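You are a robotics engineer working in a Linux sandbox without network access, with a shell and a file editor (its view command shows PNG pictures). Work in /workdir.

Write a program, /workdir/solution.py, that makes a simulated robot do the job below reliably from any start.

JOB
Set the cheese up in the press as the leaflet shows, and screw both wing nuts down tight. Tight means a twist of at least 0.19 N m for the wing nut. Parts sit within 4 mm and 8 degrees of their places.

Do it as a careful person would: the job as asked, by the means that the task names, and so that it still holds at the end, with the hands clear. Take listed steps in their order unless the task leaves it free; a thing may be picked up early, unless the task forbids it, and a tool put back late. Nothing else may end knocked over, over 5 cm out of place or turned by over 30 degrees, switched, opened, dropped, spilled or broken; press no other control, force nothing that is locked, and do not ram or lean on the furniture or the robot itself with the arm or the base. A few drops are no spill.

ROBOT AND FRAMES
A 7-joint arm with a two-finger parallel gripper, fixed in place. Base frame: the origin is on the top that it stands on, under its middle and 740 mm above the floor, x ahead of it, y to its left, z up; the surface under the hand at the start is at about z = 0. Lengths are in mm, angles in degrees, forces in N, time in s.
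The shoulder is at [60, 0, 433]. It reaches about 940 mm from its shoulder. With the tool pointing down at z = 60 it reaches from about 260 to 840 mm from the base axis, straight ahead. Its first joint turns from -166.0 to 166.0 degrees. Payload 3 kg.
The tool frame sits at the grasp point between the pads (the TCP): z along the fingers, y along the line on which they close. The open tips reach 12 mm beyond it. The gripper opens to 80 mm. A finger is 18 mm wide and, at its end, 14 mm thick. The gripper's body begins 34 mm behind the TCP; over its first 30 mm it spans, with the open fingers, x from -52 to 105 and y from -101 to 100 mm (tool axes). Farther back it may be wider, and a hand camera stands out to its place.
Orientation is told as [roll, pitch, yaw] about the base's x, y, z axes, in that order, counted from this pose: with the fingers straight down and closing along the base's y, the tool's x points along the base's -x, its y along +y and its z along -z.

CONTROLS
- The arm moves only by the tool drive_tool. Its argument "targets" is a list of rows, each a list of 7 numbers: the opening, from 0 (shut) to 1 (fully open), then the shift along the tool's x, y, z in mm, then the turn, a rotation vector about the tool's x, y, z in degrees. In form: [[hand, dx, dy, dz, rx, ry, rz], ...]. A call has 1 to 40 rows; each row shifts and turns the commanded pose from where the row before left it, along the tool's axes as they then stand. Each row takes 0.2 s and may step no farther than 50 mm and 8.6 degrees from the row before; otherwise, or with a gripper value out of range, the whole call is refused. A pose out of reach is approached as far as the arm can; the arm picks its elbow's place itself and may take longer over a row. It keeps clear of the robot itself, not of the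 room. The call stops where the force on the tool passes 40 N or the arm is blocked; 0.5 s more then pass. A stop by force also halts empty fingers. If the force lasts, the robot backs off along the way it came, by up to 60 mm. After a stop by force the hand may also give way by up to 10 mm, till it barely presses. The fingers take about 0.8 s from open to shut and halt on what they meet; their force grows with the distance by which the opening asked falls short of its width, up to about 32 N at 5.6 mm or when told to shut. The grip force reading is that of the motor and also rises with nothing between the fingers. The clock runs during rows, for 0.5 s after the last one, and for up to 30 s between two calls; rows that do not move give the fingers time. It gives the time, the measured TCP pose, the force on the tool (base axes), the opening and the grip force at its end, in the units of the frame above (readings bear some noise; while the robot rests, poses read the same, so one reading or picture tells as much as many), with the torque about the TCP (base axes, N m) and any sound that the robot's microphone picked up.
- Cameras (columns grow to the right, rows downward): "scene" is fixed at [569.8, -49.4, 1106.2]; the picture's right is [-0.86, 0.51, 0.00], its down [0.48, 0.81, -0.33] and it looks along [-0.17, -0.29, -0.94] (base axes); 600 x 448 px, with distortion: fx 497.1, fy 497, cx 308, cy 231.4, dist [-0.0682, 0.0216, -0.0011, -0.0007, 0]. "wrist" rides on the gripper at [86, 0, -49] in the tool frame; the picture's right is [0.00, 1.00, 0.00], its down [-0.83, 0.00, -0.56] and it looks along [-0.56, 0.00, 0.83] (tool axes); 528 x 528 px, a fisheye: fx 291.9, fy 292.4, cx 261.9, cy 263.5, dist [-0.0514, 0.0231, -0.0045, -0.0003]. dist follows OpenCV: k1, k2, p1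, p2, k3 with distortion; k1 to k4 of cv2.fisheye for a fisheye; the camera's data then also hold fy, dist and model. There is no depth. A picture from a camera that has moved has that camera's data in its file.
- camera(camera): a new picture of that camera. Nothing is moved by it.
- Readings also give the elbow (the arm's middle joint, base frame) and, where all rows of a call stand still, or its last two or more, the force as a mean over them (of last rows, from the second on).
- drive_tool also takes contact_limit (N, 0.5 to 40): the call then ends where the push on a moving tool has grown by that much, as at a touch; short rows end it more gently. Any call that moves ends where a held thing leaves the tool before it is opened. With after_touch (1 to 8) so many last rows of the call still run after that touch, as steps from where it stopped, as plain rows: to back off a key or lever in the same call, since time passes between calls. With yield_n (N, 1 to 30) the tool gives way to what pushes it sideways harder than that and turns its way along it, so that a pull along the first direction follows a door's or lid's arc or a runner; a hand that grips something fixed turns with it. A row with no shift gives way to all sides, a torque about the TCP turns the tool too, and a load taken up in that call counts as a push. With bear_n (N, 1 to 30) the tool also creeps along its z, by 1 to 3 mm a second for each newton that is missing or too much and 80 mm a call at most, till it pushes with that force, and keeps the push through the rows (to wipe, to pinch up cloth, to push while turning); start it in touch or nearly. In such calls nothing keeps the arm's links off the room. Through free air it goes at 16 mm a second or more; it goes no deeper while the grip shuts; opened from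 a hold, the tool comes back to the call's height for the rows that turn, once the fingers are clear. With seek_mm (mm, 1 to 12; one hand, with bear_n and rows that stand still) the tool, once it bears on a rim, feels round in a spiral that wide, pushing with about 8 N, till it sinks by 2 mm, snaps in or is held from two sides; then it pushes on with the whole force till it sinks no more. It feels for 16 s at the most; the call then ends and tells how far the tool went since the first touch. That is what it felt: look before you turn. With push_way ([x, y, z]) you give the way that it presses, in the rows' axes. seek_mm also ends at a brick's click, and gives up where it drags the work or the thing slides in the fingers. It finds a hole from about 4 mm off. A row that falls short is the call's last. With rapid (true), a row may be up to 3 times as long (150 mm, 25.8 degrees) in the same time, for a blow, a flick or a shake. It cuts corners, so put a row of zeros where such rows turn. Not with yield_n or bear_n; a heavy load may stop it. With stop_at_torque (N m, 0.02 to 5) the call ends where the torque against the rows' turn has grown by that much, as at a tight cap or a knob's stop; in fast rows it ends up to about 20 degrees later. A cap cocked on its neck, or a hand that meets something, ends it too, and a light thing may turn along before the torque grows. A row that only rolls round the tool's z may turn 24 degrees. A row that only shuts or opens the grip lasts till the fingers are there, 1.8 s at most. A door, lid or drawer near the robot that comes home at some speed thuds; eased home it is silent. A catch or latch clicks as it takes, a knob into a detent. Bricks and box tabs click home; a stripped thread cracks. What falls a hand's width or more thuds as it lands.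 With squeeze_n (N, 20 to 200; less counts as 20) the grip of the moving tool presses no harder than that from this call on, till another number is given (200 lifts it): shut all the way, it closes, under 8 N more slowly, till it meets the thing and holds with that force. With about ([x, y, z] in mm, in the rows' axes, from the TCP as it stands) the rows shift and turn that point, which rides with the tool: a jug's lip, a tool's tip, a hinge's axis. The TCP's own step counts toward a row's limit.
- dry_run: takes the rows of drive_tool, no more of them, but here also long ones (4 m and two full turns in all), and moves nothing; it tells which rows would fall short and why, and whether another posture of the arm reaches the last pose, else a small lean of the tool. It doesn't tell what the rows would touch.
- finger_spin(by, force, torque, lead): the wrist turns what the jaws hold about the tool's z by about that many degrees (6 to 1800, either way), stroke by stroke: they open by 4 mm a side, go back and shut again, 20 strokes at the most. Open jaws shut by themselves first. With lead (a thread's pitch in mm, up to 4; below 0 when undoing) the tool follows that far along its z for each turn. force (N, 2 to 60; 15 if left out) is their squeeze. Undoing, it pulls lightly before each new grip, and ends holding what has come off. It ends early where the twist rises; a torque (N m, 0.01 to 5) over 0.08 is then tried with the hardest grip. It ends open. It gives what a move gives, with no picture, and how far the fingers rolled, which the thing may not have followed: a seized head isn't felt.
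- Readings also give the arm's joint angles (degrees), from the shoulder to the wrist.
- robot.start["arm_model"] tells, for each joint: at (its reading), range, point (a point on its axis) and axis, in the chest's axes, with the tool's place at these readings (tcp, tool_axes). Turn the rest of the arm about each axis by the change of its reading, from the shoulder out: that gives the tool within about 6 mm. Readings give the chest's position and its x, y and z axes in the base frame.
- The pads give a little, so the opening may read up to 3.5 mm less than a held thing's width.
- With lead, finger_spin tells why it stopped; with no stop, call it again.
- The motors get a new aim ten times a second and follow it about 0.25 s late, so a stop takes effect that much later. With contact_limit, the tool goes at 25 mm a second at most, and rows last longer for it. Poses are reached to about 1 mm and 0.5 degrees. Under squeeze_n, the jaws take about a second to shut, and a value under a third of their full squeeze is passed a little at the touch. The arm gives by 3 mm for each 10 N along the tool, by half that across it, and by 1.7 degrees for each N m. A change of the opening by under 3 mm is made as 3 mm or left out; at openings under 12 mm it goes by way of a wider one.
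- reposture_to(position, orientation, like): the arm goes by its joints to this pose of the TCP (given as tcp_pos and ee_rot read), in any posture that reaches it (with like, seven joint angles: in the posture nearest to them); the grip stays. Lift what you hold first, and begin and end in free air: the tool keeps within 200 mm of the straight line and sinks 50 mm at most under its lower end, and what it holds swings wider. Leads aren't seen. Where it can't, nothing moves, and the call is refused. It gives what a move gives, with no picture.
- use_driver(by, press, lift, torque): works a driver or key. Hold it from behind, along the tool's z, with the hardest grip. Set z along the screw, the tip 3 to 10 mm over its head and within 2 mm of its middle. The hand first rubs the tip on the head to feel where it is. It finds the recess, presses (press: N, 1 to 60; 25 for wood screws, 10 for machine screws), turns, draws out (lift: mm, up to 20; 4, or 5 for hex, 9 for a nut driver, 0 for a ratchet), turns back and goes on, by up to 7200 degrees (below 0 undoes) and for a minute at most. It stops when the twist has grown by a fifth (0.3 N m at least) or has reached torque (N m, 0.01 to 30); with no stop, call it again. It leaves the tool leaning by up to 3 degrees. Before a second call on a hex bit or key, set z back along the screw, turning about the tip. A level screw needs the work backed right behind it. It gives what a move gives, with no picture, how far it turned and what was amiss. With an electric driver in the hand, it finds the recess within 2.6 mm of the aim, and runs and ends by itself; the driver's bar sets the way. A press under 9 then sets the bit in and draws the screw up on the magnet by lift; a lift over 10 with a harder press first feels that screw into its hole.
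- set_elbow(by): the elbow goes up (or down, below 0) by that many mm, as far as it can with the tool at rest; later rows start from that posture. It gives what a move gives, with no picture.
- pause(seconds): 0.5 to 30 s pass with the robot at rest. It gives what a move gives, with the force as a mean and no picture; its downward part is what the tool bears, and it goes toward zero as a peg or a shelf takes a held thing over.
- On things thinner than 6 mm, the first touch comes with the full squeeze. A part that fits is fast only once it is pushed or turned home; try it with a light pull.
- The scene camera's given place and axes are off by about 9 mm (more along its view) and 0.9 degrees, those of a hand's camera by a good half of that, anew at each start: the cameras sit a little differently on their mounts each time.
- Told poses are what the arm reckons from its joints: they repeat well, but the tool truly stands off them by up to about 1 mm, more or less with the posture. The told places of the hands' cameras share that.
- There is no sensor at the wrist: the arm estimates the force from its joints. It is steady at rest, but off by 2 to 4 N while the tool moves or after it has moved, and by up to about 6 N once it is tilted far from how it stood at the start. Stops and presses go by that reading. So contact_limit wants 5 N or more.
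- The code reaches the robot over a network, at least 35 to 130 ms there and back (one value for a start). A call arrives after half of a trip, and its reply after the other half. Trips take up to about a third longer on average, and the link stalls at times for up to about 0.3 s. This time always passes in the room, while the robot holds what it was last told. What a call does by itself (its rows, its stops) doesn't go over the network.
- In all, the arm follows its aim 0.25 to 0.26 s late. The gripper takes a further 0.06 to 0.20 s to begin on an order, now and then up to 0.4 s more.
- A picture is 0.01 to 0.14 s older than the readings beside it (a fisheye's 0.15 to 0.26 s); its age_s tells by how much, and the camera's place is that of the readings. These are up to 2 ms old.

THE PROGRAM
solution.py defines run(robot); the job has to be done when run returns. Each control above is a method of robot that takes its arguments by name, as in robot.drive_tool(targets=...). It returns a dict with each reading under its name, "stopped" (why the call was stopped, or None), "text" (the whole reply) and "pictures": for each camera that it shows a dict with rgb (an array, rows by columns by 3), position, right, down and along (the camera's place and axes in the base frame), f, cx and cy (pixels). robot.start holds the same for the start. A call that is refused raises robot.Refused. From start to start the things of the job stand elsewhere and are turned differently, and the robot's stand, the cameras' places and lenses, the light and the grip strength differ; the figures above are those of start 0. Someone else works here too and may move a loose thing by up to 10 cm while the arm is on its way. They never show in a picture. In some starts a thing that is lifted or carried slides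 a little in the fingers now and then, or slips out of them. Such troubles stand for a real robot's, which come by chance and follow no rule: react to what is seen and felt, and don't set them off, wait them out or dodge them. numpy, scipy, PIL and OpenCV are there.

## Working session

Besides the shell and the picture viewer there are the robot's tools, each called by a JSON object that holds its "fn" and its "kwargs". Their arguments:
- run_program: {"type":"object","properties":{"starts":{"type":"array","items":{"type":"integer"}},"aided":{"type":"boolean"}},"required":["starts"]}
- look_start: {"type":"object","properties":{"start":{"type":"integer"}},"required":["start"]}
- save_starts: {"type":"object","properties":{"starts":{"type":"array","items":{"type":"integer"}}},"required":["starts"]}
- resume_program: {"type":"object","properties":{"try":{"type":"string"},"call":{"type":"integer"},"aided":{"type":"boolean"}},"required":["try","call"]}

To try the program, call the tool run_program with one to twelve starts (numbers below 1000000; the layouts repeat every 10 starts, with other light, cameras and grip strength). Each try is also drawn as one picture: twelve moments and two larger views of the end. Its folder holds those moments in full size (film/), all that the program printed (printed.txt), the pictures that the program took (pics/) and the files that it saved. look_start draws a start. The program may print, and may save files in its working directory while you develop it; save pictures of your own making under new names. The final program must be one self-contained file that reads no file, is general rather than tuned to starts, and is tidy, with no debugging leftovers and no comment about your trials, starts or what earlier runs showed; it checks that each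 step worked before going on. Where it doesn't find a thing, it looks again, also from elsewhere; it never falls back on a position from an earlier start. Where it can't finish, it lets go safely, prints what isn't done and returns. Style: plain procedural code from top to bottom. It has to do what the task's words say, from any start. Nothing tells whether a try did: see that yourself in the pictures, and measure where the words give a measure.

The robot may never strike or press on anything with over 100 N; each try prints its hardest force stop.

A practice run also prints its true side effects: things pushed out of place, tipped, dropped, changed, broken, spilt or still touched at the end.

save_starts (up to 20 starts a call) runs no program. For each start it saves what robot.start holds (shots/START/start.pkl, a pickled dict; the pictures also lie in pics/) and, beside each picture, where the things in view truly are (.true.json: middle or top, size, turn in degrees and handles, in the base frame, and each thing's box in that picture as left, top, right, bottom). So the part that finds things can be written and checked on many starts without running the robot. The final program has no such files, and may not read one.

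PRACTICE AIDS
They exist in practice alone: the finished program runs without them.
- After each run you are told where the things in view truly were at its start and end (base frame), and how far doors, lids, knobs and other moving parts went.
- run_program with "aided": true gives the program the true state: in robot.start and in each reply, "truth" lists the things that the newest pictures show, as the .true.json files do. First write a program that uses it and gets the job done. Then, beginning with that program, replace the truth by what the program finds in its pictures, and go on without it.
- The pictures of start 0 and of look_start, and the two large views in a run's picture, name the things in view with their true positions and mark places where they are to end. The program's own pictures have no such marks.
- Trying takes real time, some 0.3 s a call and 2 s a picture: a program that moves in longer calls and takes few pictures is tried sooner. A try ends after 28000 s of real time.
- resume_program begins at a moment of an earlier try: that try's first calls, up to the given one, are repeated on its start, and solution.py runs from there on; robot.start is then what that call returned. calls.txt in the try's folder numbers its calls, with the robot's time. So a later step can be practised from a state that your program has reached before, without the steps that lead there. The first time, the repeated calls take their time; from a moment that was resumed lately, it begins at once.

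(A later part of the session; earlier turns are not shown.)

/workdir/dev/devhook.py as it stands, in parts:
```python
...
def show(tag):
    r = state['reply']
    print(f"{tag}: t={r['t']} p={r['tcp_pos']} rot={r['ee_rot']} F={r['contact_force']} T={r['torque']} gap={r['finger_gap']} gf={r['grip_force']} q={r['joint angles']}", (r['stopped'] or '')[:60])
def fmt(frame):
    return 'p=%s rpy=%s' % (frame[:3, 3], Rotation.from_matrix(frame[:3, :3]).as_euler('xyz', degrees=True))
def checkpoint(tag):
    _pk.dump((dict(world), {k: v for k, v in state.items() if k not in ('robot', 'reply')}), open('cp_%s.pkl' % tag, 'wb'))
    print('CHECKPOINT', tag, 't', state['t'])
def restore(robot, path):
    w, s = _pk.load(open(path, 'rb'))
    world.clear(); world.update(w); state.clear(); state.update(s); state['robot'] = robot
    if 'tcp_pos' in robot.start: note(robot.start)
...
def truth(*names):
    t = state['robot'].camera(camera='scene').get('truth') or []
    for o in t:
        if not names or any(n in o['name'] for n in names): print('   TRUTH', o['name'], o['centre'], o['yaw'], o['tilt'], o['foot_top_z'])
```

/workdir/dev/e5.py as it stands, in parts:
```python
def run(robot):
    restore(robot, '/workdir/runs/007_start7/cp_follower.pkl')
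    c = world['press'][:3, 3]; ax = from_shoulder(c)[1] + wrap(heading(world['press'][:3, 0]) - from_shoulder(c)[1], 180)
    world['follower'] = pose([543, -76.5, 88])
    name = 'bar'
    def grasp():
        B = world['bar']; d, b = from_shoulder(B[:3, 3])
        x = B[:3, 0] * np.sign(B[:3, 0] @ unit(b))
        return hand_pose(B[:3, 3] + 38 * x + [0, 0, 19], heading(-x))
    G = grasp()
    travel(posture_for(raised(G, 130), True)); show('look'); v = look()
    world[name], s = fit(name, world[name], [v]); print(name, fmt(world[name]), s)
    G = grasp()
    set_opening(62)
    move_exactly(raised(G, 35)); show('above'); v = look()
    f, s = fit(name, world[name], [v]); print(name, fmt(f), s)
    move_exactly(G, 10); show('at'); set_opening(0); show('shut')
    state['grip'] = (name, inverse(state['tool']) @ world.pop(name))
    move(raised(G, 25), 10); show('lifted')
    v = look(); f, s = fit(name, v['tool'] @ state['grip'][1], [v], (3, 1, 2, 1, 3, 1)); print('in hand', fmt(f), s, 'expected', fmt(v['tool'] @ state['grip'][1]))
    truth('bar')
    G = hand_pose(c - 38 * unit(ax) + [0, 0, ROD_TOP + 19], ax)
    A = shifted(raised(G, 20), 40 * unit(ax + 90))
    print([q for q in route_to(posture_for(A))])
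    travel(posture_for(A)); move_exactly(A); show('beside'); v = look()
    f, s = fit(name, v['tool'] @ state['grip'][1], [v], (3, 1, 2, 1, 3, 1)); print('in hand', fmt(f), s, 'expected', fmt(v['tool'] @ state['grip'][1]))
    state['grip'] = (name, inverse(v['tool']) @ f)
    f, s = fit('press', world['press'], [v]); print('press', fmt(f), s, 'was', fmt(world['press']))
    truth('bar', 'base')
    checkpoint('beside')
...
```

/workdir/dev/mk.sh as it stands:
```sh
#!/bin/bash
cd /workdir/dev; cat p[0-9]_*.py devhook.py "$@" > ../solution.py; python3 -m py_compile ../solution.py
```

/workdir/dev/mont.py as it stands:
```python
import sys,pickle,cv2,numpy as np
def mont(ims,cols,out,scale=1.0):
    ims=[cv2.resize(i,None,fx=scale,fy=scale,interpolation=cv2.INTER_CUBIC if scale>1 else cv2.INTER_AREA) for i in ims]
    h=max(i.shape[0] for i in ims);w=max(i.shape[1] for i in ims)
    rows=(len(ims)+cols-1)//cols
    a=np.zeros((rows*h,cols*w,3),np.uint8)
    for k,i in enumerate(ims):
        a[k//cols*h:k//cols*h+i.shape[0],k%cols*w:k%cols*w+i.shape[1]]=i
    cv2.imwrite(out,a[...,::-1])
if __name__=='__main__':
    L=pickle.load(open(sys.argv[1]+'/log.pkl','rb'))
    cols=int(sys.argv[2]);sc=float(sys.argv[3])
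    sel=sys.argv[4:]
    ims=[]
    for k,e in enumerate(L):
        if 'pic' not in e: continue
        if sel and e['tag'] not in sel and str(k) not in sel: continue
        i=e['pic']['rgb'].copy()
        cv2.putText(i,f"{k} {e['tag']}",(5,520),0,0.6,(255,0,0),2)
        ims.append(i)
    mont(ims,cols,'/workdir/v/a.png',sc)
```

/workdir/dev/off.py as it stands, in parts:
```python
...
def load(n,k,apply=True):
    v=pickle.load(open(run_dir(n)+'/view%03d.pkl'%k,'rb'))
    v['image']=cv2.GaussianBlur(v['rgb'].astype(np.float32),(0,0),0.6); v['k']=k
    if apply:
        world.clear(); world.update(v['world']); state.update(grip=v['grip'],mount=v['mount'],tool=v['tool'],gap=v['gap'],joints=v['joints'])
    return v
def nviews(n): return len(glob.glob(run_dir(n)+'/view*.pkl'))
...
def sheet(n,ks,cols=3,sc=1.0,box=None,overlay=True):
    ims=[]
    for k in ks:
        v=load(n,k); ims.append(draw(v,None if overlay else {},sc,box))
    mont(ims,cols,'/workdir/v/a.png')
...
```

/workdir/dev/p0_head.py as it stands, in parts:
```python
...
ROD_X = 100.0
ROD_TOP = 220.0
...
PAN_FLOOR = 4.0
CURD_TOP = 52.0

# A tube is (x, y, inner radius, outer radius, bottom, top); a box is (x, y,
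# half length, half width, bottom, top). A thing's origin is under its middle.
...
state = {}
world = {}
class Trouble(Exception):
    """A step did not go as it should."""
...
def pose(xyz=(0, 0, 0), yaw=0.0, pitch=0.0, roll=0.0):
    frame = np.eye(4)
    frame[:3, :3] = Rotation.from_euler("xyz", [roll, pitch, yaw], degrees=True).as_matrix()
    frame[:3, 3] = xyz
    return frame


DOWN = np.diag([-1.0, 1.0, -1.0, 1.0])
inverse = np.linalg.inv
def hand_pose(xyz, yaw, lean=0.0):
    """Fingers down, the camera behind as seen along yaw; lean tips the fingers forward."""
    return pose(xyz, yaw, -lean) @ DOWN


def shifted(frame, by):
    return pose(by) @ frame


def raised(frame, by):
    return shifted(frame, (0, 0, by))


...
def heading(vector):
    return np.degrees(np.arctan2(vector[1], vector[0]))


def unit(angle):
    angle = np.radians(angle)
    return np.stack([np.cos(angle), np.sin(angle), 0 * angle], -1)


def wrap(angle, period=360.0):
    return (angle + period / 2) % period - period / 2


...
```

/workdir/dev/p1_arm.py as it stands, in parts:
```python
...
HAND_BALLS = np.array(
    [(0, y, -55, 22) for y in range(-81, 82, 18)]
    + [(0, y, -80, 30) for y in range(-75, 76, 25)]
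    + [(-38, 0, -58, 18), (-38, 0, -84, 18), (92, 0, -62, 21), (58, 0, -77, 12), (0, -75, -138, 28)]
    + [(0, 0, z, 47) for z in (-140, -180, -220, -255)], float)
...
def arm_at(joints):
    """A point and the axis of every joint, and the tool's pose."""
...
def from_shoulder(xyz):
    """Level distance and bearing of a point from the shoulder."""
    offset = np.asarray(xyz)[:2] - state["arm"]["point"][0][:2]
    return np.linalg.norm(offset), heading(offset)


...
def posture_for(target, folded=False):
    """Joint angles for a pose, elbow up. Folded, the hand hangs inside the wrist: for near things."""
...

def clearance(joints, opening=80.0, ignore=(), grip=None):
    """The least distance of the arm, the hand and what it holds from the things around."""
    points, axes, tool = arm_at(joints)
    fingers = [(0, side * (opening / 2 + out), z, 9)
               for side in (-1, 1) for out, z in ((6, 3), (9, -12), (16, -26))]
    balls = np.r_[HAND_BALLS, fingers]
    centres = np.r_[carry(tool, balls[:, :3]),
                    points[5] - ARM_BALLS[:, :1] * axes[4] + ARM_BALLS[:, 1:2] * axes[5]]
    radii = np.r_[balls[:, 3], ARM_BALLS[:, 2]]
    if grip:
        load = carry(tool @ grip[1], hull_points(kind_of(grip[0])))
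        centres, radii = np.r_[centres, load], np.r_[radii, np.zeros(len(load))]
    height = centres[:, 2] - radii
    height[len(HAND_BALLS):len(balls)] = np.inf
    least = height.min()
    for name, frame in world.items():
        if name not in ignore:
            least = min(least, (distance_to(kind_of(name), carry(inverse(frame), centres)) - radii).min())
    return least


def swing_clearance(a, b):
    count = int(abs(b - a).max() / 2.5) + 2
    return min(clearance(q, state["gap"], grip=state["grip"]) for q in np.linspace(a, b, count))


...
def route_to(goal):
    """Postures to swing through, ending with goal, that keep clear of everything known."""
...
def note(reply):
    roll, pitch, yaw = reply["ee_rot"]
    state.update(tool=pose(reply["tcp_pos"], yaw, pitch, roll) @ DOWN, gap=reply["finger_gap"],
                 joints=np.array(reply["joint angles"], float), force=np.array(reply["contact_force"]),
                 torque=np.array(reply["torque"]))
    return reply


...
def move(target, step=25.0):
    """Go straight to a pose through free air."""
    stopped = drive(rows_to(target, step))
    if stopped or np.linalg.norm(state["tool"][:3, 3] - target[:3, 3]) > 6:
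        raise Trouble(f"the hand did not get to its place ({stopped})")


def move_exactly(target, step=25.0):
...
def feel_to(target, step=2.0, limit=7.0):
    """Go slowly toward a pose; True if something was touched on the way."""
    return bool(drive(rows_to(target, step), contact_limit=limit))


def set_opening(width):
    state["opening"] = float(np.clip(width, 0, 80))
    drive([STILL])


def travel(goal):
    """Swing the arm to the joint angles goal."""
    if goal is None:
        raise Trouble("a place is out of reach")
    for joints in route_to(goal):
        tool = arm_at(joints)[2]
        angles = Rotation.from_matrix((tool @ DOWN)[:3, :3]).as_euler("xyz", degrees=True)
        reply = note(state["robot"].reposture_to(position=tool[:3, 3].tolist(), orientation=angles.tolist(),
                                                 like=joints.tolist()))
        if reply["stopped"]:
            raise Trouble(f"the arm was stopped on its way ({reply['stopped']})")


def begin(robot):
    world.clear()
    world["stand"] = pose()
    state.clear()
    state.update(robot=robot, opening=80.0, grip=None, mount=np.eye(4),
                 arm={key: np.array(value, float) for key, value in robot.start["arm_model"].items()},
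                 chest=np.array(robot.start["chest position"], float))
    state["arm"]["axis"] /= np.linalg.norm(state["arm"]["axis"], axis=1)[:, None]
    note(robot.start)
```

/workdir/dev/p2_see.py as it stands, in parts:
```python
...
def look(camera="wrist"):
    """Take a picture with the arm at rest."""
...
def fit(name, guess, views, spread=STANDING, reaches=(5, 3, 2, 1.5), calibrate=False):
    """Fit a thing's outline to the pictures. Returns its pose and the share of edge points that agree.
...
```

```bash
cd /workdir/dev; cat ../runs/010*/printed.txt | cut -c1-200
```

```text
at 0 0: t=193.5 p=[287.4, -171.6, 44.3] rot=[-0.1, -0.1, -177.3] F=[1.3, -0.2, -1.7] T=[-0.14, 0.0, 0.16] gap=41.8 gf=40.2 q=[-28.6, 37.6, 2.1, 141.0, 141.7, -1.9, 8.6] 
 small
   ok [-24.6  35.6   2.1 141.  141.7  -1.9   8.6] -> [-23.4  35.5   1.4 141.4 140.4  -1.4  10.7] None 194.5
   ok [-28.6  37.6   2.1 141.  141.7  -1.9   8.6] -> [-27.7  37.5   1.9 141.5 138.9  -1.6  11.9] None 195.4
  312 345 8 clear 25 tilt 28
   refused [-37.01 -36.8    0.   166.79  -0.    50.01   8.  ] it found no way there; nothing moved
  340 345 8 clear 25 tilt 27
   refused [-37.01 -30.39   0.   162.35  -0.    48.04   8.  ] it found no way there; nothing moved
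  380 430 8 clear 20 tilt 34
   refused [-37.01 -29.64   0.   148.27  -0.    61.38   8.  ] it found no way there; nothing moved
  330 260 -90 clear 22 tilt 17
   refused [-37.01 -18.26   0.   168.42  -0.    29.84 -89.99] it found no way there; nothing moved
  330 120 -60 clear 25 tilt 1
   ok [-36.99  16.44  -0.01 164.91   0.    -1.35 -59.99] -> [-35.3  16.3  -0.9 165.    2.2  -1.4 -60.9] None 200.3
   ok [-28.6  37.6   2.1 141.  141.7  -1.9   8.6] -> [-27.   37.4   1.4 141.8 138.6  -1.   12.8] None 204.4
at 30 20: t=205.4 p=[303.1, -184.4, 74.9] rot=[-0.1, -0.2, -177.3] F=[0.6, -0.7, -2.0] T=[-0.06, 0.06, 0.0] gap=41.8 gf=39.8 q=[-38.4, 33.5, 11.8, 140.9, 134.3, -9.1, 14.1] 
 small
   ok [-34.4  31.5  11.8 140.9 134.3  -9.1  14.1] -> [-34.6  31.4  12.  141.  134.   -8.9  14.4] None 206.4
   ok [-38.4  33.5  11.8 140.9 134.3  -9.1  14.1] -> [-37.7  33.4  11.4 141.1 133.7  -9.   15.1] None 207.3
  312 345 8 clear 36 tilt 27
   refused [-37.01 -36.8    0.   166.79  -0.    50.01   8.  ] it found no way there; nothing moved
  340 345 8 clear 36 tilt 26
   refused [-37.01 -30.39   0.   162.35  -0.    48.04   8.  ] it found no way there; nothing moved
  380 430 8 clear 35 tilt 33
   refused [-37.01 -29.64   0.   148.27  -0.    61.38   8.  ] it found no way there; nothing moved
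  330 260 -90 clear 22 tilt 17
   refused [-37.01 -18.26   0.   168.42  -0.    29.84 -89.99] it found no way there; nothing moved
  330 120 -60 clear 35 tilt 5
   refused [-36.99  16.44  -0.01 164.91   0.    -1.35 -59.99] it found no way there; nothing moved
at 70 20: t=209.2 p=[303.3, -183.8, 114.4] rot=[-0.4, -0.3, -177.2] F=[0.0, -1.8, -1.4] T=[-0.05, -0.07, -0.08] gap=41.8 gf=39.8 q=[-51.7, 28.4, 24.4, 142.8, 135.0, -16.0, 11.3] 
 small
   ok [-47.7  26.4  24.4 142.8 135.  -16.   11.3] -> [-47.8  26.6  24.8 142.8 134.1 -16.3  12.2] None 210.1
   ok [-51.7  28.4  24.4 142.8 135.  -16.   11.3] -> [-51.9  28.4  24.6 142.9 134.7 -15.8  11.5] None 211.0
  312 345 8 clear 42 tilt 27
   refused [-37.01 -36.8    0.   166.79  -0.    50.01   8.  ] it found no way there; nothing moved
  340 345 8 clear 42 tilt 26
   refused [-37.01 -30.39   0.   162.35  -0.    48.04   8.  ] it found no way there; nothing moved
  380 430 8 clear 42 tilt 33
   refused [-37.01 -29.64   0.   148.27  -0.    61.38   8.  ] it found no way there; nothing moved
  330 260 -90 clear 22 tilt 18
   refused [-37.01 -18.26   0.   168.42  -0.    29.84 -89.99] it found no way there; nothing moved
  330 120 -60 clear 35 tilt 8
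   refused [-36.99  16.44  -0.01 164.91   0.    -1.35 -59.99] it found no way there; nothing moved
at 120 0: t=213.1 p=[286.7, -171.9, 164.0] rot=[-0.1, -0.3, -177.2] F=[1.9, -0.1, -1.6] T=[-0.05, -0.13, 0.2] gap=41.8 gf=40.3 q=[-66.0, 20.1, 38.1, 147.4, 143.1, -20.7, 2.7] 
 small
   ok [-62.   18.1  38.1 147.4 143.1 -20.7   2.7] -> [-63.1  18.3  39.3 147.5 142.2 -21.    3.5] None 214.1
   ok [-66.   20.1  38.1 147.4 143.1 -20.7   2.7] -> [-66.4  20.   38.3 147.5 143.1 -20.4   2.6] None 215.0
  312 345 8 clear 54 tilt 28
   refused [-37.01 -36.8    0.   166.79  -0.    50.01   8.  ] it found no way there; nothing moved
  340 345 8 clear 54 tilt 28
   refused [-37.01 -30.39   0.   162.35  -0.    48.04   8.  ] it found no way there; nothing moved
  380 430 8 clear 54 tilt 34
   refused [-37.01 -29.64   0.   148.27  -0.    61.38   8.  ] it found no way there; nothing moved
  330 260 -90 clear 22 tilt 20
   refused [-37.01 -18.26   0.   168.42  -0.    29.84 -89.99] it found no way there; nothing moved
  330 120 -60 clear 35 tilt 11
   refused [-36.99  16.44  -0.01 164.91   0.    -1.35 -59.99] it found no way there; nothing moved
at 160 -30: t=216.9 p=[264.1, -154.0, 204.3] rot=[-0.1, -0.4, -177.2] F=[0.7, -0.3, -3.6] T=[0.1, -0.04, 0.17] gap=41.8 gf=40.1 q=[-82.3, 11.0, 52.2, 151.6, 157.4, -23.6, -12.5] 
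 small
   ok [-78.3   9.   52.2 151.6 157.4 -23.6 -12.5] -> [-80.2   9.3  53.8 151.6 157.1 -23.6 -12.5] None 217.8
   ok [-82.3  11.   52.2 151.6 157.4 -23.6 -12.5] -> [-82.2  11.   52.1 151.5 157.5 -23.5 -12.5] None 218.7
  312 345 8 clear 39 tilt 30
   refused [-37.01 -36.8    0.   166.79  -0.    50.01   8.  ] it found no way there; nothing moved
  340 345 8 clear 39 tilt 30
   refused [-37.01 -30.39   0.   162.35  -0.    48.04   8.  ] it found no way there; nothing moved
  380 430 8 clear 39 tilt 37
   refused [-37.01 -29.64   0.   148.27  -0.    61.38   8.  ] it found no way there; nothing moved
  330 260 -90 clear 22 tilt 23
   refused [-37.01 -18.26   0.   168.42  -0.    29.84 -89.99] it found no way there; nothing moved
  330 120 -60 clear 35 tilt 13
   refused [-36.99  16.44  -0.01 164.91   0.    -1.35 -59.99] it found no way there; nothing moved
```

```bash
cd /workdir/dev; python3 - <<'E'
s=open('p1_arm.py').read()
old=s[s.index("def travel(goal):"):s.index("def begin(robot):")]
new='''def swing(joints, splits=4):
    """Go by the joints. With a load only level ways are taken, so a refused swing is made in halves."""
    tool = arm_at(joints)[2]
    angles = Rotation.from_matrix((tool @ DOWN)[:3, :3]).as_euler("xyz", degrees=True)
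    try:
        reply = note(state["robot"].reposture_to(position=tool[:3, 3].tolist(), orientation=angles.tolist(),
                                                 like=joints.tolist()))
    except state["robot"].Refused as refusal:
        if not splits:
            raise Trouble(f"the arm cannot swing there ({refusal})")
        swing((state["joints"] + joints) / 2, splits - 1)
        return swing(joints, splits - 1)
    if reply["stopped"]:
        raise Trouble(f"the arm was stopped on its way ({reply['stopped']})")


def travel(goal):
    """Take the arm to the joint angles goal, round everything in the way."""
    if goal is None:
        raise Trouble("a place is out of reach")
    for joints in route_to(goal):
        swing(joints)


'''
s=s.replace(old,new)
s=s.replace("def clearance(joints, opening=80.0, ignore=(), grip=None):","def clearance(joints, opening=80.0, ignore=(), grip=None, floor=0.0):")
s=s.replace('''    height[len(HAND_BALLS):len(balls)] = np.inf
    least = height.min()
''','''    if not floor:
        height[len(HAND_BALLS):len(balls)] = np.inf
    least = height.min() - floor
''')
s=s.replace('''grip=state["grip"]) for q in np.linspace(a, b, count))''','''grip=state["grip"], floor=CLUTTER) for q in np.linspace(a, b, count))''')
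open('p1_arm.py','w').write(s)
s=open('p0_head.py').read()
s=s.replace("CURD_TOP = 52.0\n","CURD_TOP = 52.0\nCLUTTER = 45.0\n")
open('p0_head.py','w').write(s)
s=open('devhook.py').read()
s+='''
_swing = swing
def swing(joints, splits=4):
    a = state['joints']
    _swing(joints, splits)
    if splits < 4 or abs(state['joints'] - joints).max() > 8: print('      swing', splits, joints, '->', state['joints'], state['t'])
def from_view(robot, path, cp):
    restore(robot, cp)
    v = _pk.load(open(path, 'rb'))
    world.clear(); world.update(v['world']); state.update(grip=v['grip'], opening=0.0 if v['grip'] else v['gap'], joints=v['joints'], tool=v['tool'], gap=v['gap'], mount=v['mount'])
'''
open('devhook.py','w').write(s)
s=open('e5.py').read()
i=s.index("    restore("); j=s.index("    c = world['press']")
s=s[:i]+"    from_view(robot, '/workdir/runs/008_start7/view002.pkl', '/workdir/runs/007_start7/cp_follower.pkl')\n"+s[j:]
i=s.index("    G = grasp()"); j=s.index("    G = hand_pose(c - 38")
s=s[:i]+"    move(raised(state['tool'], 60))\n"+s[j:]
open('e5.py','w').write(s)
E
./mk.sh e5.py
```

```text
(no output)
```

{"fn": "resume_program", "kwargs": {"try": "008_start7", "call": 155, "aided": true}}

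```text
start 7: the program ran to its end; ended at 238 s after 40 calls; force stops 0; side effects: none; picture: runs/011_start7/film.png
truly, at the start (base frame, mm): press base middle [541.0, -78.0, 110.0], turned -178.0 degrees; whey pan middle [813.0, -90.0, 10.0], turned 159.0 degrees; cheese mould middle [683.0, 132.0, 43.0], turned -170.0 degrees; wooden follower middle [899.0, 144.0, 30.0], turned 180.0 degrees; press bar middle [249.0, -173.0, 12.0], turned -177.0 degrees; press spring middle [387.0, 94.0, 28.0], turned -180.0 degrees; press spring middle [307.0, 94.0, 28.0], turned -180.0 degrees; wing nut middle [392.0, 159.0, 24.0], turned -180.0 degrees; wing nut middle [302.0, 159.0, 24.0], turned -180.0 degrees; peg board middle [347.0, 124.0, 10.0], turned -180.0 degrees
truly, at the end (base frame, mm): press base middle [541.0, -78.0, 110.0], turned -178.0 degrees; whey pan middle [543.0, -76.0, 42.0], turned 149.0 degrees; cheese mould middle [542.0, -77.0, 78.0], turned 161.0 degrees; wooden follower middle [543.0, -76.0, 118.0], turned -142.0 degrees; press bar middle [541.0, -79.0, 160.0], turned 2.0 degrees; press spring middle [387.0, 94.0, 28.0], turned -180.0 degrees; press spring middle [307.0, 94.0, 28.0], turned -180.0 degrees; wing nut middle [392.0, 159.0, 24.0], turned -180.0 degrees; wing nut middle [302.0, 159.0, 24.0], turned -180.0 degrees; peg board middle [347.0, 124.0, 10.0], turned -180.0 degrees; leaflet middle [815.0, -314.0, 133.0], turned -179.0 degrees
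18.8  12.1 145.7 104.5   1.5   4.9] 197.1
      swing 2 [-23.77  10.3    7.75 146.04  69.6   14.71   0.84] -> [-25.   10.2   9.1 146.2  69.7  14.4   0.8] 198.7
      swing 3 [-23.77  10.3    7.75 146.04  69.6   14.71   0.84] -> [-25.   10.2   9.1 146.2  69.7  14.4   0.8] 198.7
      swing 3 [ -5.14  -6.61  -0.   146.49  -0.    40.12  -7.33] -> [ -5.1  -6.5   0.  146.3  -0.2  40.4  -7.2] 201.2
beside: t=206.1 p=[502.0, -39.8, 259.0] rot=[-0.1, 0.0, 2.1] F=[0.8, -0.9, 0.5] T=[-0.23, 0.0, -0.04] gap=41.8 gf=40.0 q=[-5.1, 0.1, 0.0, 148.0, -0.1, 31.8, -7.2] 
in hand p=[539.9  -37.68 239.72] rpy=[ 1.35 -0.26  2.13] 0.835820895522388 expected p=[539.73 -38.89 239.93] rpy=[-0.3  -0.2   2.19]
press p=[541.32 -77.12   0.  ] rpy=[   0.      0.   -177.89] 0.7441860465116279 was p=[541.85 -78.2    0.  ] rpy=[   0.      0.   -177.79]
   TRUTH press base [541.0, -78.0, 110.0] -178.0 0 [0.0, 220.0]
   TRUTH press bar [539.0, -38.0, 252.0] 2.0 0 [239.0, 264.0]
CHECKPOINT beside t 207.2
G p=[504.13 -79.91 239.46] rpy=[-178.55   -0.26 -177.83]
over: t=215.6 p=[503.5, -79.6, 244.6] rot=[-1.3, 0.4, 2.3] F=[1.4, -1.7, -1.7] T=[0.26, 0.11, 0.28] gap=41.8 gf=40.6 q=[-7.5, 3.2, -2.5, 146.9, -2.4, 30.0, -10.2] 
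   TRUTH press bar [541.0, -78.0, 237.0] 2.0 1 [224.0, 250.0]
False
down1: t=221.8 p=[503.7, -79.9, 223.0] rot=[-1.7, 0.1, 2.3] F=[1.9, -2.3, -1.7] T=[0.14, 0.13, 0.32] gap=41.8 gf=40.0 q=[-7.4, 6.5, -2.6, 147.2, -3.2, 26.1, -9.4] 
   TRUTH press base [541.0, -78.0, 110.0] -178.0 0 [0.0, 220.0]
   TRUTH press bar [541.0, -79.0, 216.0] 2.0 2 [203.0, 228.0]
True
down2: t=228.2 p=[503.2, -79.9, 167.7] rot=[-1.5, -0.4, 2.3] F=[1.2, -4.0, 0.4] T=[0.39, -0.1, 0.11] gap=41.8 gf=39.7 q=[-7.9, 15.8, -2.2, 146.6, -2.6, 16.9, -9.9] stopped in row 21: the force on the tool changed by as much 
   TRUTH press base [541.0, -78.0, 110.0] -178.0 0 [0.0, 220.0]
   TRUTH press bar [541.0, -79.0, 160.0] 2.0 2 [148.0, 173.0]
open: t=230.6 p=[503.2, -79.9, 167.6] rot=[-1.5, 0.6, 1.9] F=[1.3, -3.1, 0.3] T=[0.19, -0.1, 0.08] gap=55.7 gf=0.1 q=[-7.6, 15.9, -2.5, 146.1, -2.8, 18.3, -9.2] 
placed p=[541.37 -78.81 147.67] rpy=[ 0.65 -0.06  1.98] 0.9227467811158798
   TRUTH press base [541.0, -78.0, 110.0] -178.0 0 [0.0, 220.0]
   TRUTH whey pan [543.0, -76.0, 42.0] 149.0 0 [32.0, 52.0]
   TRUTH cheese mould [542.0, -77.0, 78.0] 161.0 0 [36.0, 121.0]
   TRUTH wooden follower [543.0, -76.0, 118.0] -142.0 0 [88.0, 148.0]
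   TRUTH press bar [541.0, -79.0, 160.0] 2.0 0 [148.0, 172.0]
CHECKPOINT bar t 237.7
```

```bash
cd /workdir/dev; cat ../runs/011*/printed.txt | cut -c1-250 | head -30; tail -1 ../runs/011*/calls.txt; python3 -c "
from off import *
sheet(11,range(min(9,nviews(11))),3,0.9)"
```

```text
[array([ -5.14,  -6.61,  -0.  , 146.49,  -0.  ,  40.12,  -7.33]), array([ -5.14,   0.2 ,  -0.  , 147.99,  -0.  ,  31.82,  -7.33])]
      swing 2 [-33.08  18.75  11.62 145.82 104.4    2.01   4.92] -> [-33.5  18.8  12.1 145.7 104.5   1.5   4.9] 197.1
      swing 2 [-23.77  10.3    7.75 146.04  69.6   14.71   0.84] -> [-25.   10.2   9.1 146.2  69.7  14.4   0.8] 198.7
      swing 3 [-23.77  10.3    7.75 146.04  69.6   14.71   0.84] -> [-25.   10.2   9.1 146.2  69.7  14.4   0.8] 198.7
      swing 3 [ -5.14  -6.61  -0.   146.49  -0.    40.12  -7.33] -> [ -5.1  -6.5   0.  146.3  -0.2  40.4  -7.2] 201.2
beside: t=206.1 p=[502.0, -39.8, 259.0] rot=[-0.1, 0.0, 2.1] F=[0.8, -0.9, 0.5] T=[-0.23, 0.0, -0.04] gap=41.8 gf=40.0 q=[-5.1, 0.1, 0.0, 148.0, -0.1, 31.8, -7.2] 
in hand p=[539.9  -37.68 239.72] rpy=[ 1.35 -0.26  2.13] 0.835820895522388 expected p=[539.73 -38.89 239.93] rpy=[-0.3  -0.2   2.19]
press p=[541.32 -77.12   0.  ] rpy=[   0.      0.   -177.89] 0.7441860465116279 was p=[541.85 -78.2    0.  ] rpy=[   0.      0.   -177.79]
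   TRUTH press base [541.0, -78.0, 110.0] -178.0 0 [0.0, 220.0]
   TRUTH press bar [539.0, -38.0, 252.0] 2.0 0 [239.0, 264.0]
CHECKPOINT beside t 207.2
G p=[504.13 -79.91 239.46] rpy=[-178.55   -0.26 -177.83]
over: t=215.6 p=[503.5, -79.6, 244.6] rot=[-1.3, 0.4, 2.3] F=[1.4, -1.7, -1.7] T=[0.26, 0.11, 0.28] gap=41.8 gf=40.6 q=[-7.5, 3.2, -2.5, 146.9, -2.4, 30.0, -10.2] 
   TRUTH press bar [541.0, -78.0, 237.0] 2.0 1 [224.0, 250.0]
False
down1: t=221.8 p=[503.7, -79.9, 223.0] rot=[-1.7, 0.1, 2.3] F=[1.9, -2.3, -1.7] T=[0.14, 0.13, 0.32] gap=41.8 gf=40.0 q=[-7.4, 6.5, -2.6, 147.2, -3.2, 26.1, -9.4] 
   TRUTH press base [541.0, -78.0, 110.0] -178.0 0 [0.0, 220.0]
   TRUTH press bar [541.0, -79.0, 216.0] 2.0 2 [203.0, 228.0]
True
down2: t=228.2 p=[503.2, -79.9, 167.7] rot=[-1.5, -0.4, 2.3] F=[1.2, -4.0, 0.4] T=[0.39, -0.1, 0.11] gap=41.8 gf=39.7 q=[-7.9, 15.8, -2.2, 146.6, -2.6, 16.9, -9.9] stopped in row 21: the force on the tool changed by as much 
   TRUTH press base [541.0, -78.0, 110.0] -178.0 0 [0.0, 220.0]
   TRUTH press bar [541.0, -79.0, 160.0] 2.0 2 [148.0, 173.0]
open: t=230.6 p=[503.2, -79.9, 167.6] rot=[-1.5, 0.6, 1.9] F=[1.3, -3.1, 0.3] T=[0.19, -0.1, 0.08] gap=55.7 gf=0.1 q=[-7.6, 15.9, -2.5, 146.1, -2.8, 18.3, -9.2] 
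placed p=[541.37 -78.81 147.67] rpy=[ 0.65 -0.06  1.98] 0.9227467811158798
   TRUTH press base [541.0, -78.0, 110.0] -178.0 0 [0.0, 220.0]
   TRUTH whey pan [543.0, -76.0, 42.0] 149.0 0 [32.0, 52.0]
   TRUTH cheese mould [542.0, -77.0, 78.0] 161.0 0 [36.0, 121.0]
   TRUTH wooden follower [543.0, -76.0, 118.0] -142.0 0 [88.0, 148.0]
   TRUTH press bar [541.0, -79.0, 160.0] 2.0 0 [148.0, 172.0]
CHECKPOINT bar t 237.7
193 238.0 s camera
```

View /workdir/v/a.png

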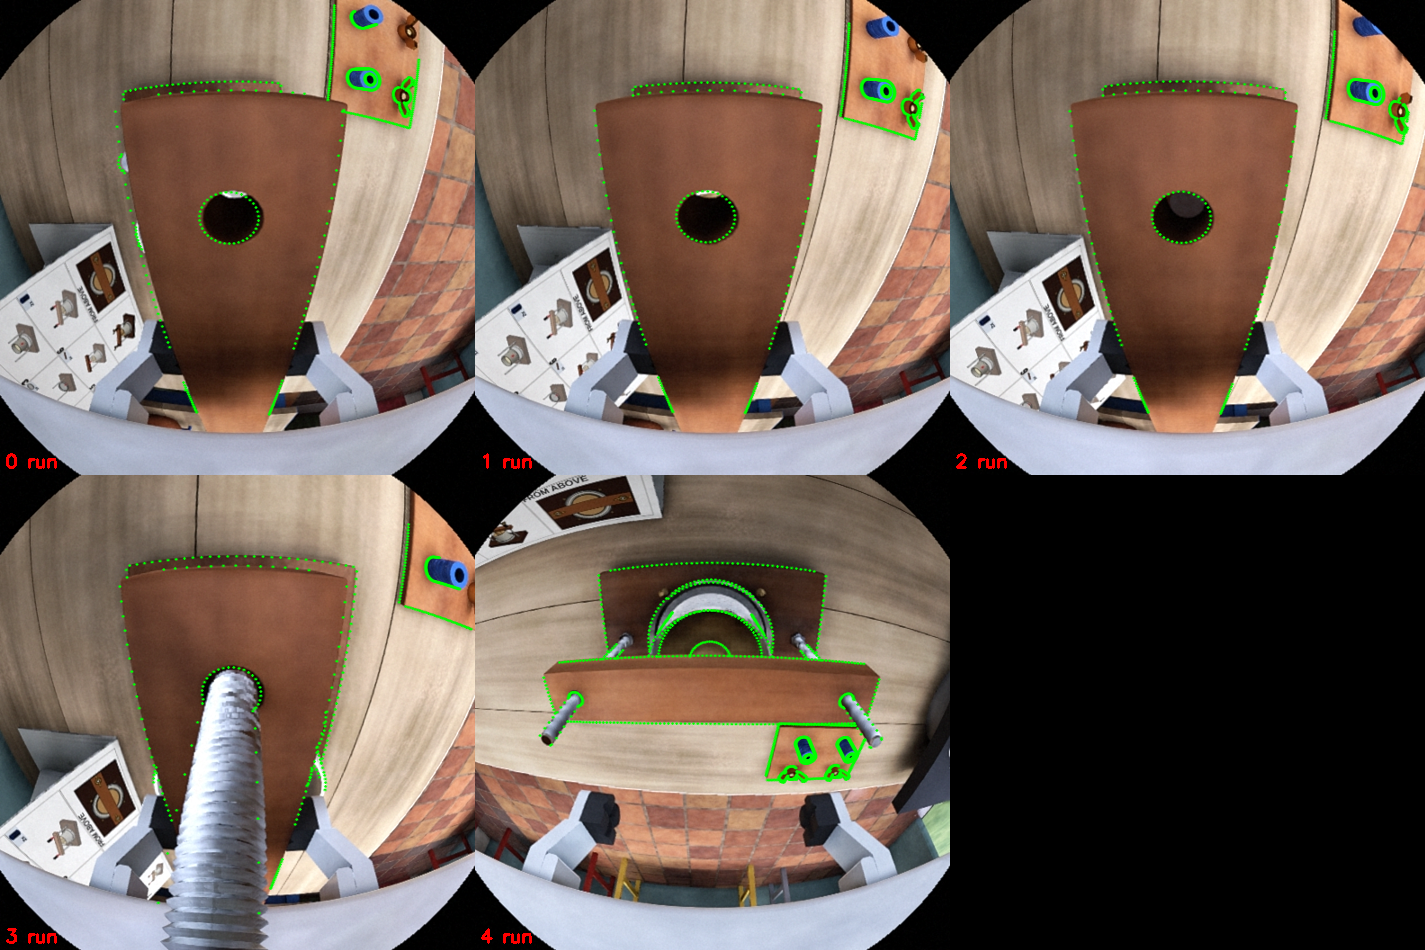

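```bash
cd /workdir/dev; cat > e7.py <<'E'

def run(robot):
    restore(robot, '/workdir/runs/011_start7/cp_bar.pkl')
    c = world['press'][:3, 3]; ax = from_shoulder(c)[1] + wrap(heading(world['press'][:3, 0]) - from_shoulder(c)[1], 180)
    for name, side in (('spring 1', 1), ('spring 2', -1)):
        p = world[name][:3, 3]; d, b = from_shoulder(p)
        G = hand_pose(p + [0, 0, 26], b + 180)
        travel(posture_for(raised(G, 80), True)); show('look'); v = look()
        world[name], s = fit(name, world[name], [v], (20, 20, 0, 0, 0, 0)); print(name, fmt(world[name]), s, p)
        for n in ('nut 1', 'nut 2', 'board'):
            f, s = fit(n, world[n], [v]); print(n, fmt(f), s, world[n][:3, 3])
        G = hand_pose(world[name][:3, 3] + [0, 0, 26], b + 180)
        set_opening(40)
        move_exactly(raised(G, 28)); show('above'); v = look()
        f, s = fit(name, world[name], [v], (20, 20, 0, 0, 0, 0)); print(name, fmt(f), s)
        move_exactly(G, 10); show('at'); set_opening(0); show('shut')
        state['grip'] = (name, inverse(state['tool']) @ world.pop(name))
        move(raised(G, 20), 5); move(raised(G, 70)); show('lifted')
        v = look(); f, s = fit(name, v['tool'] @ state['grip'][1], [v], (3, 1, 2, 1, 3, 0)); print('in hand', fmt(inverse(v['tool']) @ f), s, 'expected', fmt(state['grip'][1]))
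        truth('spring')
        rod = c + side * ROD_X * unit(ax) + [0, 0, ROD_TOP]
        G = hand_pose(rod + [0, 0, 26], ax)
        A = shifted(raised(G, 12), 35 * unit(ax))
        travel(posture_for(raised(A, 15))); move_exactly(A); show('beside'); v = look()
        f, s = fit('press', world['press'], [v]); print('press', fmt(f), s, 'was', fmt(world['press']))
        move_exactly(raised(G, 12)); move_exactly(raised(G, 4)); show('over'); look()
        truth('spring')
        print(feel_to(raised(G, -8), 1)); show('down1')
        if state['tool'][2, 3] > G[2, 3] - 5:
            return
        print(feel_to(raised(G, -54), 3)); show('down2'); look()
        truth('spring', 'bar')
        set_opening(40); show('open')
        world[name] = pose(rod - [0, 0, 48]); state['grip'] = None
        move(raised(G, 30), 15)
        v = look(); f, s = fit(name, world[name], [v], (2, 2, 5, 3, 3, 0)); print('placed', fmt(f), s)
        truth('spring', 'bar', 'base')
        checkpoint(name.replace(' ', ''))
E
./mk.sh e7.py
```

```text
(no output)
```

{"fn": "resume_program", "kwargs": {"try": "011_start7", "call": 193, "aided": true}}

```text
start 7: the program ran to its end; ended at 350 s after 103 calls; force stops 0; side effects: none; picture: runs/012_start7/film.png
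truly, at the start (base frame, mm): press base middle [541.0, -78.0, 110.0], turned -178.0 degrees; whey pan middle [813.0, -90.0, 10.0], turned 159.0 degrees; cheese mould middle [683.0, 132.0, 43.0], turned -170.0 degrees; wooden follower middle [899.0, 144.0, 30.0], turned 180.0 degrees; press bar middle [249.0, -173.0, 12.0], turned -177.0 degrees; press spring middle [387.0, 94.0, 28.0], turned -180.0 degrees; press spring middle [307.0, 94.0, 28.0], turned -180.0 degrees; wing nut middle [392.0, 159.0, 24.0], turned -180.0 degrees; wing nut middle [302.0, 159.0, 24.0], turned -180.0 degrees; peg board middle [347.0, 124.0, 10.0], turned -180.0 degrees
truly, at the end (base frame, mm): press base middle [541.0, -78.0, 110.0], turned -178.0 degrees; whey pan middle [543.0, -76.0, 42.0], turned 149.0 degrees; cheese mould middle [542.0, -77.0, 78.0], turned 161.0 degrees; wooden follower middle [544.0, -76.0, 118.0], turned -142.0 degrees; press bar middle [541.0, -79.0, 160.0], turned 2.0 degrees; press spring middle [641.0, -74.0, 190.0], turned -14.0 degrees; press spring middle [442.0, -82.0, 190.0], turned -17.0 degrees; wing nut middle [392.0, 159.0, 24.0], turned -180.0 degrees; wing nut middle [302.0, 159.0, 24.0], turned -180.0 degrees; peg board middle [347.0, 124.0, 10.0], turned -180.0 degrees
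 2.6, 47.5] 
shut: t=311.5 p=[307.7, 93.4, 35.8] rot=[0.0, 0.1, -159.2] F=[2.7, -1.7, 0.4] T=[0.22, 0.26, 0.05] gap=23.5 gf=40.5 q=[34.9, 38.4, -2.5, 143.6, 144.6, 2.6, 47.5] 
lifted: t=314.2 p=[307.8, 93.2, 105.8] rot=[-0.1, -0.4, -159.3] F=[-0.5, -2.1, -0.5] T=[0.15, -0.25, 0.06] gap=23.5 gf=39.8 q=[18.6, 25.4, 13.0, 149.2, 139.5, -8.3, 49.8] 
in hand p=[ 0.08  0.55 25.84] rpy=[-179.98    0.31 -159.2 ] 0.9666666666666667 expected p=[ 0.07 -0.45 25.8 ] rpy=[-179.96    0.09 -159.2 ]
   TRUTH press spring [640.0, -73.0, 190.0] -14.0 0 [172.0, 208.0]
   TRUTH press spring [307.0, 94.0, 98.0] 180.0 1 [80.0, 116.0]
      swing 3 [  3.82   6.94   6.5  149.28  69.75  16.94  18.32] -> [  5.1   6.9   5.2 149.2  70.2  17.   18.1] 318.7
      swing 3 [-10.96 -11.52   0.   149.35  -0.    42.17 -13.16] -> [-11.2 -11.6   0.2 149.4   0.2  42.1 -13.2] 321.4
beside: t=326.4 p=[477.3, -80.8, 258.9] rot=[-0.4, -0.3, 1.9] F=[1.2, -2.0, -1.5] T=[0.19, 0.19, -0.05] gap=23.5 gf=39.8 q=[-11.1, -2.6, 0.2, 151.7, -0.7, 30.6, -12.2] 
press p=[541.19 -77.98   0.  ] rpy=[   0.    0. -178.] 0.954248366013072 was p=[541.85 -78.2    0.  ] rpy=[   0.      0.   -177.79]
over: t=335.8 p=[441.4, -82.1, 250.4] rot=[0.1, 0.0, 1.9] F=[1.3, -1.5, 0.1] T=[0.07, 0.11, 0.2] gap=23.5 gf=39.9 q=[-11.5, -6.3, -0.6, 157.9, -0.1, 28.3, -14.0] 
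   TRUTH press spring [640.0, -73.0, 190.0] -14.0 0 [172.0, 208.0]
   TRUTH press spring [441.0, -82.0, 242.0] -19.0 0 [224.0, 260.0]
False
down1: t=340.4 p=[441.4, -82.2, 236.8] rot=[0.0, 0.0, 2.4] F=[0.7, -2.1, 0.0] T=[0.01, -0.01, 0.1] gap=23.5 gf=39.9 q=[-11.5, -3.8, -0.7, 158.1, 0.0, 25.8, -14.5] 
False
down2: t=344.1 p=[442.1, -82.3, 193.9] rot=[0.0, -0.1, 2.4] F=[1.7, -2.2, 3.3] T=[0.07, 0.1, 0.16] gap=23.5 gf=40.0 q=[-11.4, 4.6, -0.7, 157.8, 0.4, 17.5, -14.9] 
   TRUTH press bar [540.0, -79.0, 161.0] 2.0 4 [141.0, 181.0]
   TRUTH press spring [639.0, -74.0, 198.0] -14.0 1 [180.0, 216.0]
   TRUTH press spring [442.0, -82.0, 185.0] -19.0 0 [167.0, 203.0]
open: t=346.7 p=[441.5, -82.3, 192.0] rot=[0.0, -0.1, 2.4] F=[2.0, -2.3, 0.4] T=[0.09, 0.22, 0.15] gap=40.3 gf=0.1 q=[-11.4, 4.8, -0.7, 157.8, 0.4, 17.3, -14.9] 
placed p=[444.96 -81.65 169.3 ] rpy=[-0.42 -0.91  0.  ] 0.9375
   TRUTH press base [541.0, -78.0, 110.0] -178.0 0 [0.0, 220.0]
   TRUTH press bar [541.0, -79.0, 160.0] 2.0 0 [148.0, 172.0]
   TRUTH press spring [641.0, -74.0, 190.0] -14.0 0 [172.0, 208.0]
   TRUTH press spring [442.0, -82.0, 190.0] -17.0 0 [172.0, 208.0]
CHECKPOINT spring2 t 349.6
```

```bash
cd /workdir/dev; cat ../runs/012*/printed.txt | grep -v "swing" | sed 's/ q=.*\]//' | cut -c1-250 | head -45; tail -1 ../runs/012*/calls.txt; python3 -c "
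from off import *
sheet(12,range(min(9,nviews(12))),3,0.9,overlay=False)"
```

```text
look: t=242.9 p=[386.9, 94.1, 116.1] rot=[-0.2, -0.1, -164.1] F=[0.0, -1.9, 0.0] T=[0.06, -0.16, 0.2] gap=79.7 gf=0.0 
spring 1 p=[387.44  93.92  10.  ] rpy=[   0.    0. -180.] 0.8675213675213675 [387.  94.  10.]
nut 1 p=[391.09 158.38  10.  ] rpy=[  0.     0.   179.38] 0.4375 [392. 159.  10.]
nut 2 p=[304.   159.22  10.  ] rpy=[  0.     0.   177.93] 0.524390243902439 [302. 159.  10.]
board p=[346.77 122.92   0.  ] rpy=[   0.      0.   -179.83] 0.5666666666666667 [347. 124.   0.]
above: t=250.1 p=[388.3, 93.3, 64.4] rot=[0.1, -0.1, -163.9] F=[1.2, -0.3, 0.7] T=[0.02, 0.08, 0.17] gap=39.6 gf=0.0 
spring 1 p=[387.49  93.85  10.  ] rpy=[   0.    0. -180.] 0.7991452991452992
at: t=253.7 p=[387.3, 93.9, 35.9] rot=[0.1, -0.1, -163.9] F=[-0.7, -2.1, -0.8] T=[0.21, -0.09, -0.04] gap=39.6 gf=0.1 
shut: t=254.9 p=[387.3, 94.0, 35.8] rot=[0.1, -0.1, -163.9] F=[-0.6, -2.0, -0.8] T=[0.22, -0.09, -0.04] gap=23.5 gf=39.7 
lifted: t=257.6 p=[387.2, 93.0, 105.7] rot=[-0.1, 0.3, -164.3] F=[1.6, -0.1, -1.7] T=[-0.12, -0.03, 0.0] gap=23.5 gf=40.0 
in hand p=[ 0.19  0.82 25.79] rpy=[ 179.73   -0.01 -163.9 ] 0.8486486486486486 expected p=[ 0.16  0.07 25.8 ] rpy=[ 179.88   -0.07 -163.9 ]
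   TRUTH press spring [387.0, 93.0, 98.0] 180.0 0 [80.0, 116.0]
   TRUTH press spring [307.0, 94.0, 28.0] -180.0 0 [10.0, 46.0]
beside: t=270.4 p=[677.0, -72.4, 258.4] rot=[0.3, -0.1, 2.2] F=[1.1, -0.9, 0.2] T=[-0.03, 0.19, 0.03] gap=23.5 gf=40.0 
press p=[541.39 -78.29   0.  ] rpy=[   0.      0.   -177.63] 0.86 was p=[541.85 -78.2    0.  ] rpy=[   0.      0.   -177.79]
over: t=279.7 p=[641.9, -73.5, 249.6] rot=[-0.2, 0.2, 2.2] F=[1.0, 0.5, 0.7] T=[-0.04, 0.11, -0.01] gap=23.5 gf=39.4 
   TRUTH press spring [641.0, -73.0, 242.0] -14.0 0 [224.0, 260.0]
   TRUTH press spring [307.0, 94.0, 28.0] -180.0 0 [10.0, 46.0]
False
down1: t=284.1 p=[641.7, -75.5, 237.4] rot=[0.3, -0.3, 2.2] F=[1.0, -0.8, -0.9] T=[-0.01, 0.0, 0.15] gap=23.5 gf=39.5 
False
down2: t=287.9 p=[641.8, -73.1, 193.8] rot=[-0.3, 0.2, 2.2] F=[0.1, -1.3, 1.6] T=[0.06, -0.14, -0.04] gap=23.5 gf=40.0 
   TRUTH press bar [541.0, -79.0, 161.0] 2.0 4 [141.0, 181.0]
   TRUTH press spring [641.0, -73.0, 185.0] -14.0 0 [167.0, 204.0]
   TRUTH press spring [307.0, 94.0, 28.0] -180.0 0 [10.0, 46.0]
open: t=290.3 p=[641.6, -73.2, 192.4] rot=[-0.3, 0.3, 2.2] F=[0.3, -1.2, 1.7] T=[0.06, -0.13, -0.06] gap=40.6 gf=0.0 
placed p=[642.91 -73.32 169.15] rpy=[-0.47 -1.29  0.01] 0.9235668789808917
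   TRUTH press base [541.0, -78.0, 110.0] -178.0 0 [0.0, 220.0]
   TRUTH press bar [540.0, -79.0, 160.0] 2.0 0 [148.0, 173.0]
   TRUTH press spring [640.0, -73.0, 190.0] -14.0 0 [172.0, 208.0]
   TRUTH press spring [307.0, 94.0, 28.0] -180.0 0 [10.0, 46.0]
CHECKPOINT spring1 t 293.3
look: t=297.9 p=[306.5, 93.2, 116.4] rot=[-0.1, 0.1, -159.2] F=[1.7, -1.6, -0.6] T=[-0.01, 0.27, -0.01] gap=40.6 gf=0.1 
spring 2 p=[307.64  93.86  10.  ] rpy=[   0.    0. -180.] 0.8803418803418803 [307.  94.  10.]
nut 1 p=[391.95 158.31  10.  ] rpy=[  0.     0.   179.73] 0.36893203883495146 [392. 159.  10.]
nut 2 p=[301.02 158.77  10.  ] rpy=[   0.      0.   -178.96] 0.46875 [302. 159.  10.]
board p=[347.12 122.96   0.  ] rpy=[   0.      0.   -179.87] 0.7540983606557377 [347. 124.   0.]
above: t=304.7 p=[306.6, 93.8, 63.7] rot=[-0.2, 0.0, -159.1] F=[2.6, -0.4, 0.0] T=[0.16, 0.12, 0.07] gap=40.6 gf=0.0 
spring 2 p=[307.66  94.02  10.  ] rpy=[   0.    0. -180.] 0.7393162393162394
at: t=310.3 p=[307.7, 93.4, 35.8] rot=[0.0, 0.1, -159.2] F=[2.6, -1.6, 0.4] T=[0.23, 0.26, 0.04] gap=40.6 gf=0.0 
shut: t=311.5 p=[307.7, 93.4, 35.8] rot=[0.0, 0.1, -159.2] F=[2.7, -1.7, 0.4] T=[0.22, 0.26, 0.05] gap=23.5 gf=40.5 
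lifted: t=314.2 p=[307.8, 93.2, 105.8] rot=[-0.1, -0.4, -159.3] F=[-0.5, -2.1, -0.5] T=[0.15, -0.25, 0.06] gap=23.5 gf=39.8 
in hand p=[ 0.08  0.55 25.84] rpy=[-179.98    0.31 -159.2 ] 0.9666666666666667 expected p=[ 0.07 -0.45 25.8 ] rpy=[-179.96    0.09 -159.2 ]
   TRUTH press spring [640.0, -73.0, 190.0] -14.0 0 [172.0, 208.0]
   TRUTH press spring [307.0, 94.0, 98.0] 180.0 1 [80.0, 116.0]
293 349.9 s camera
```

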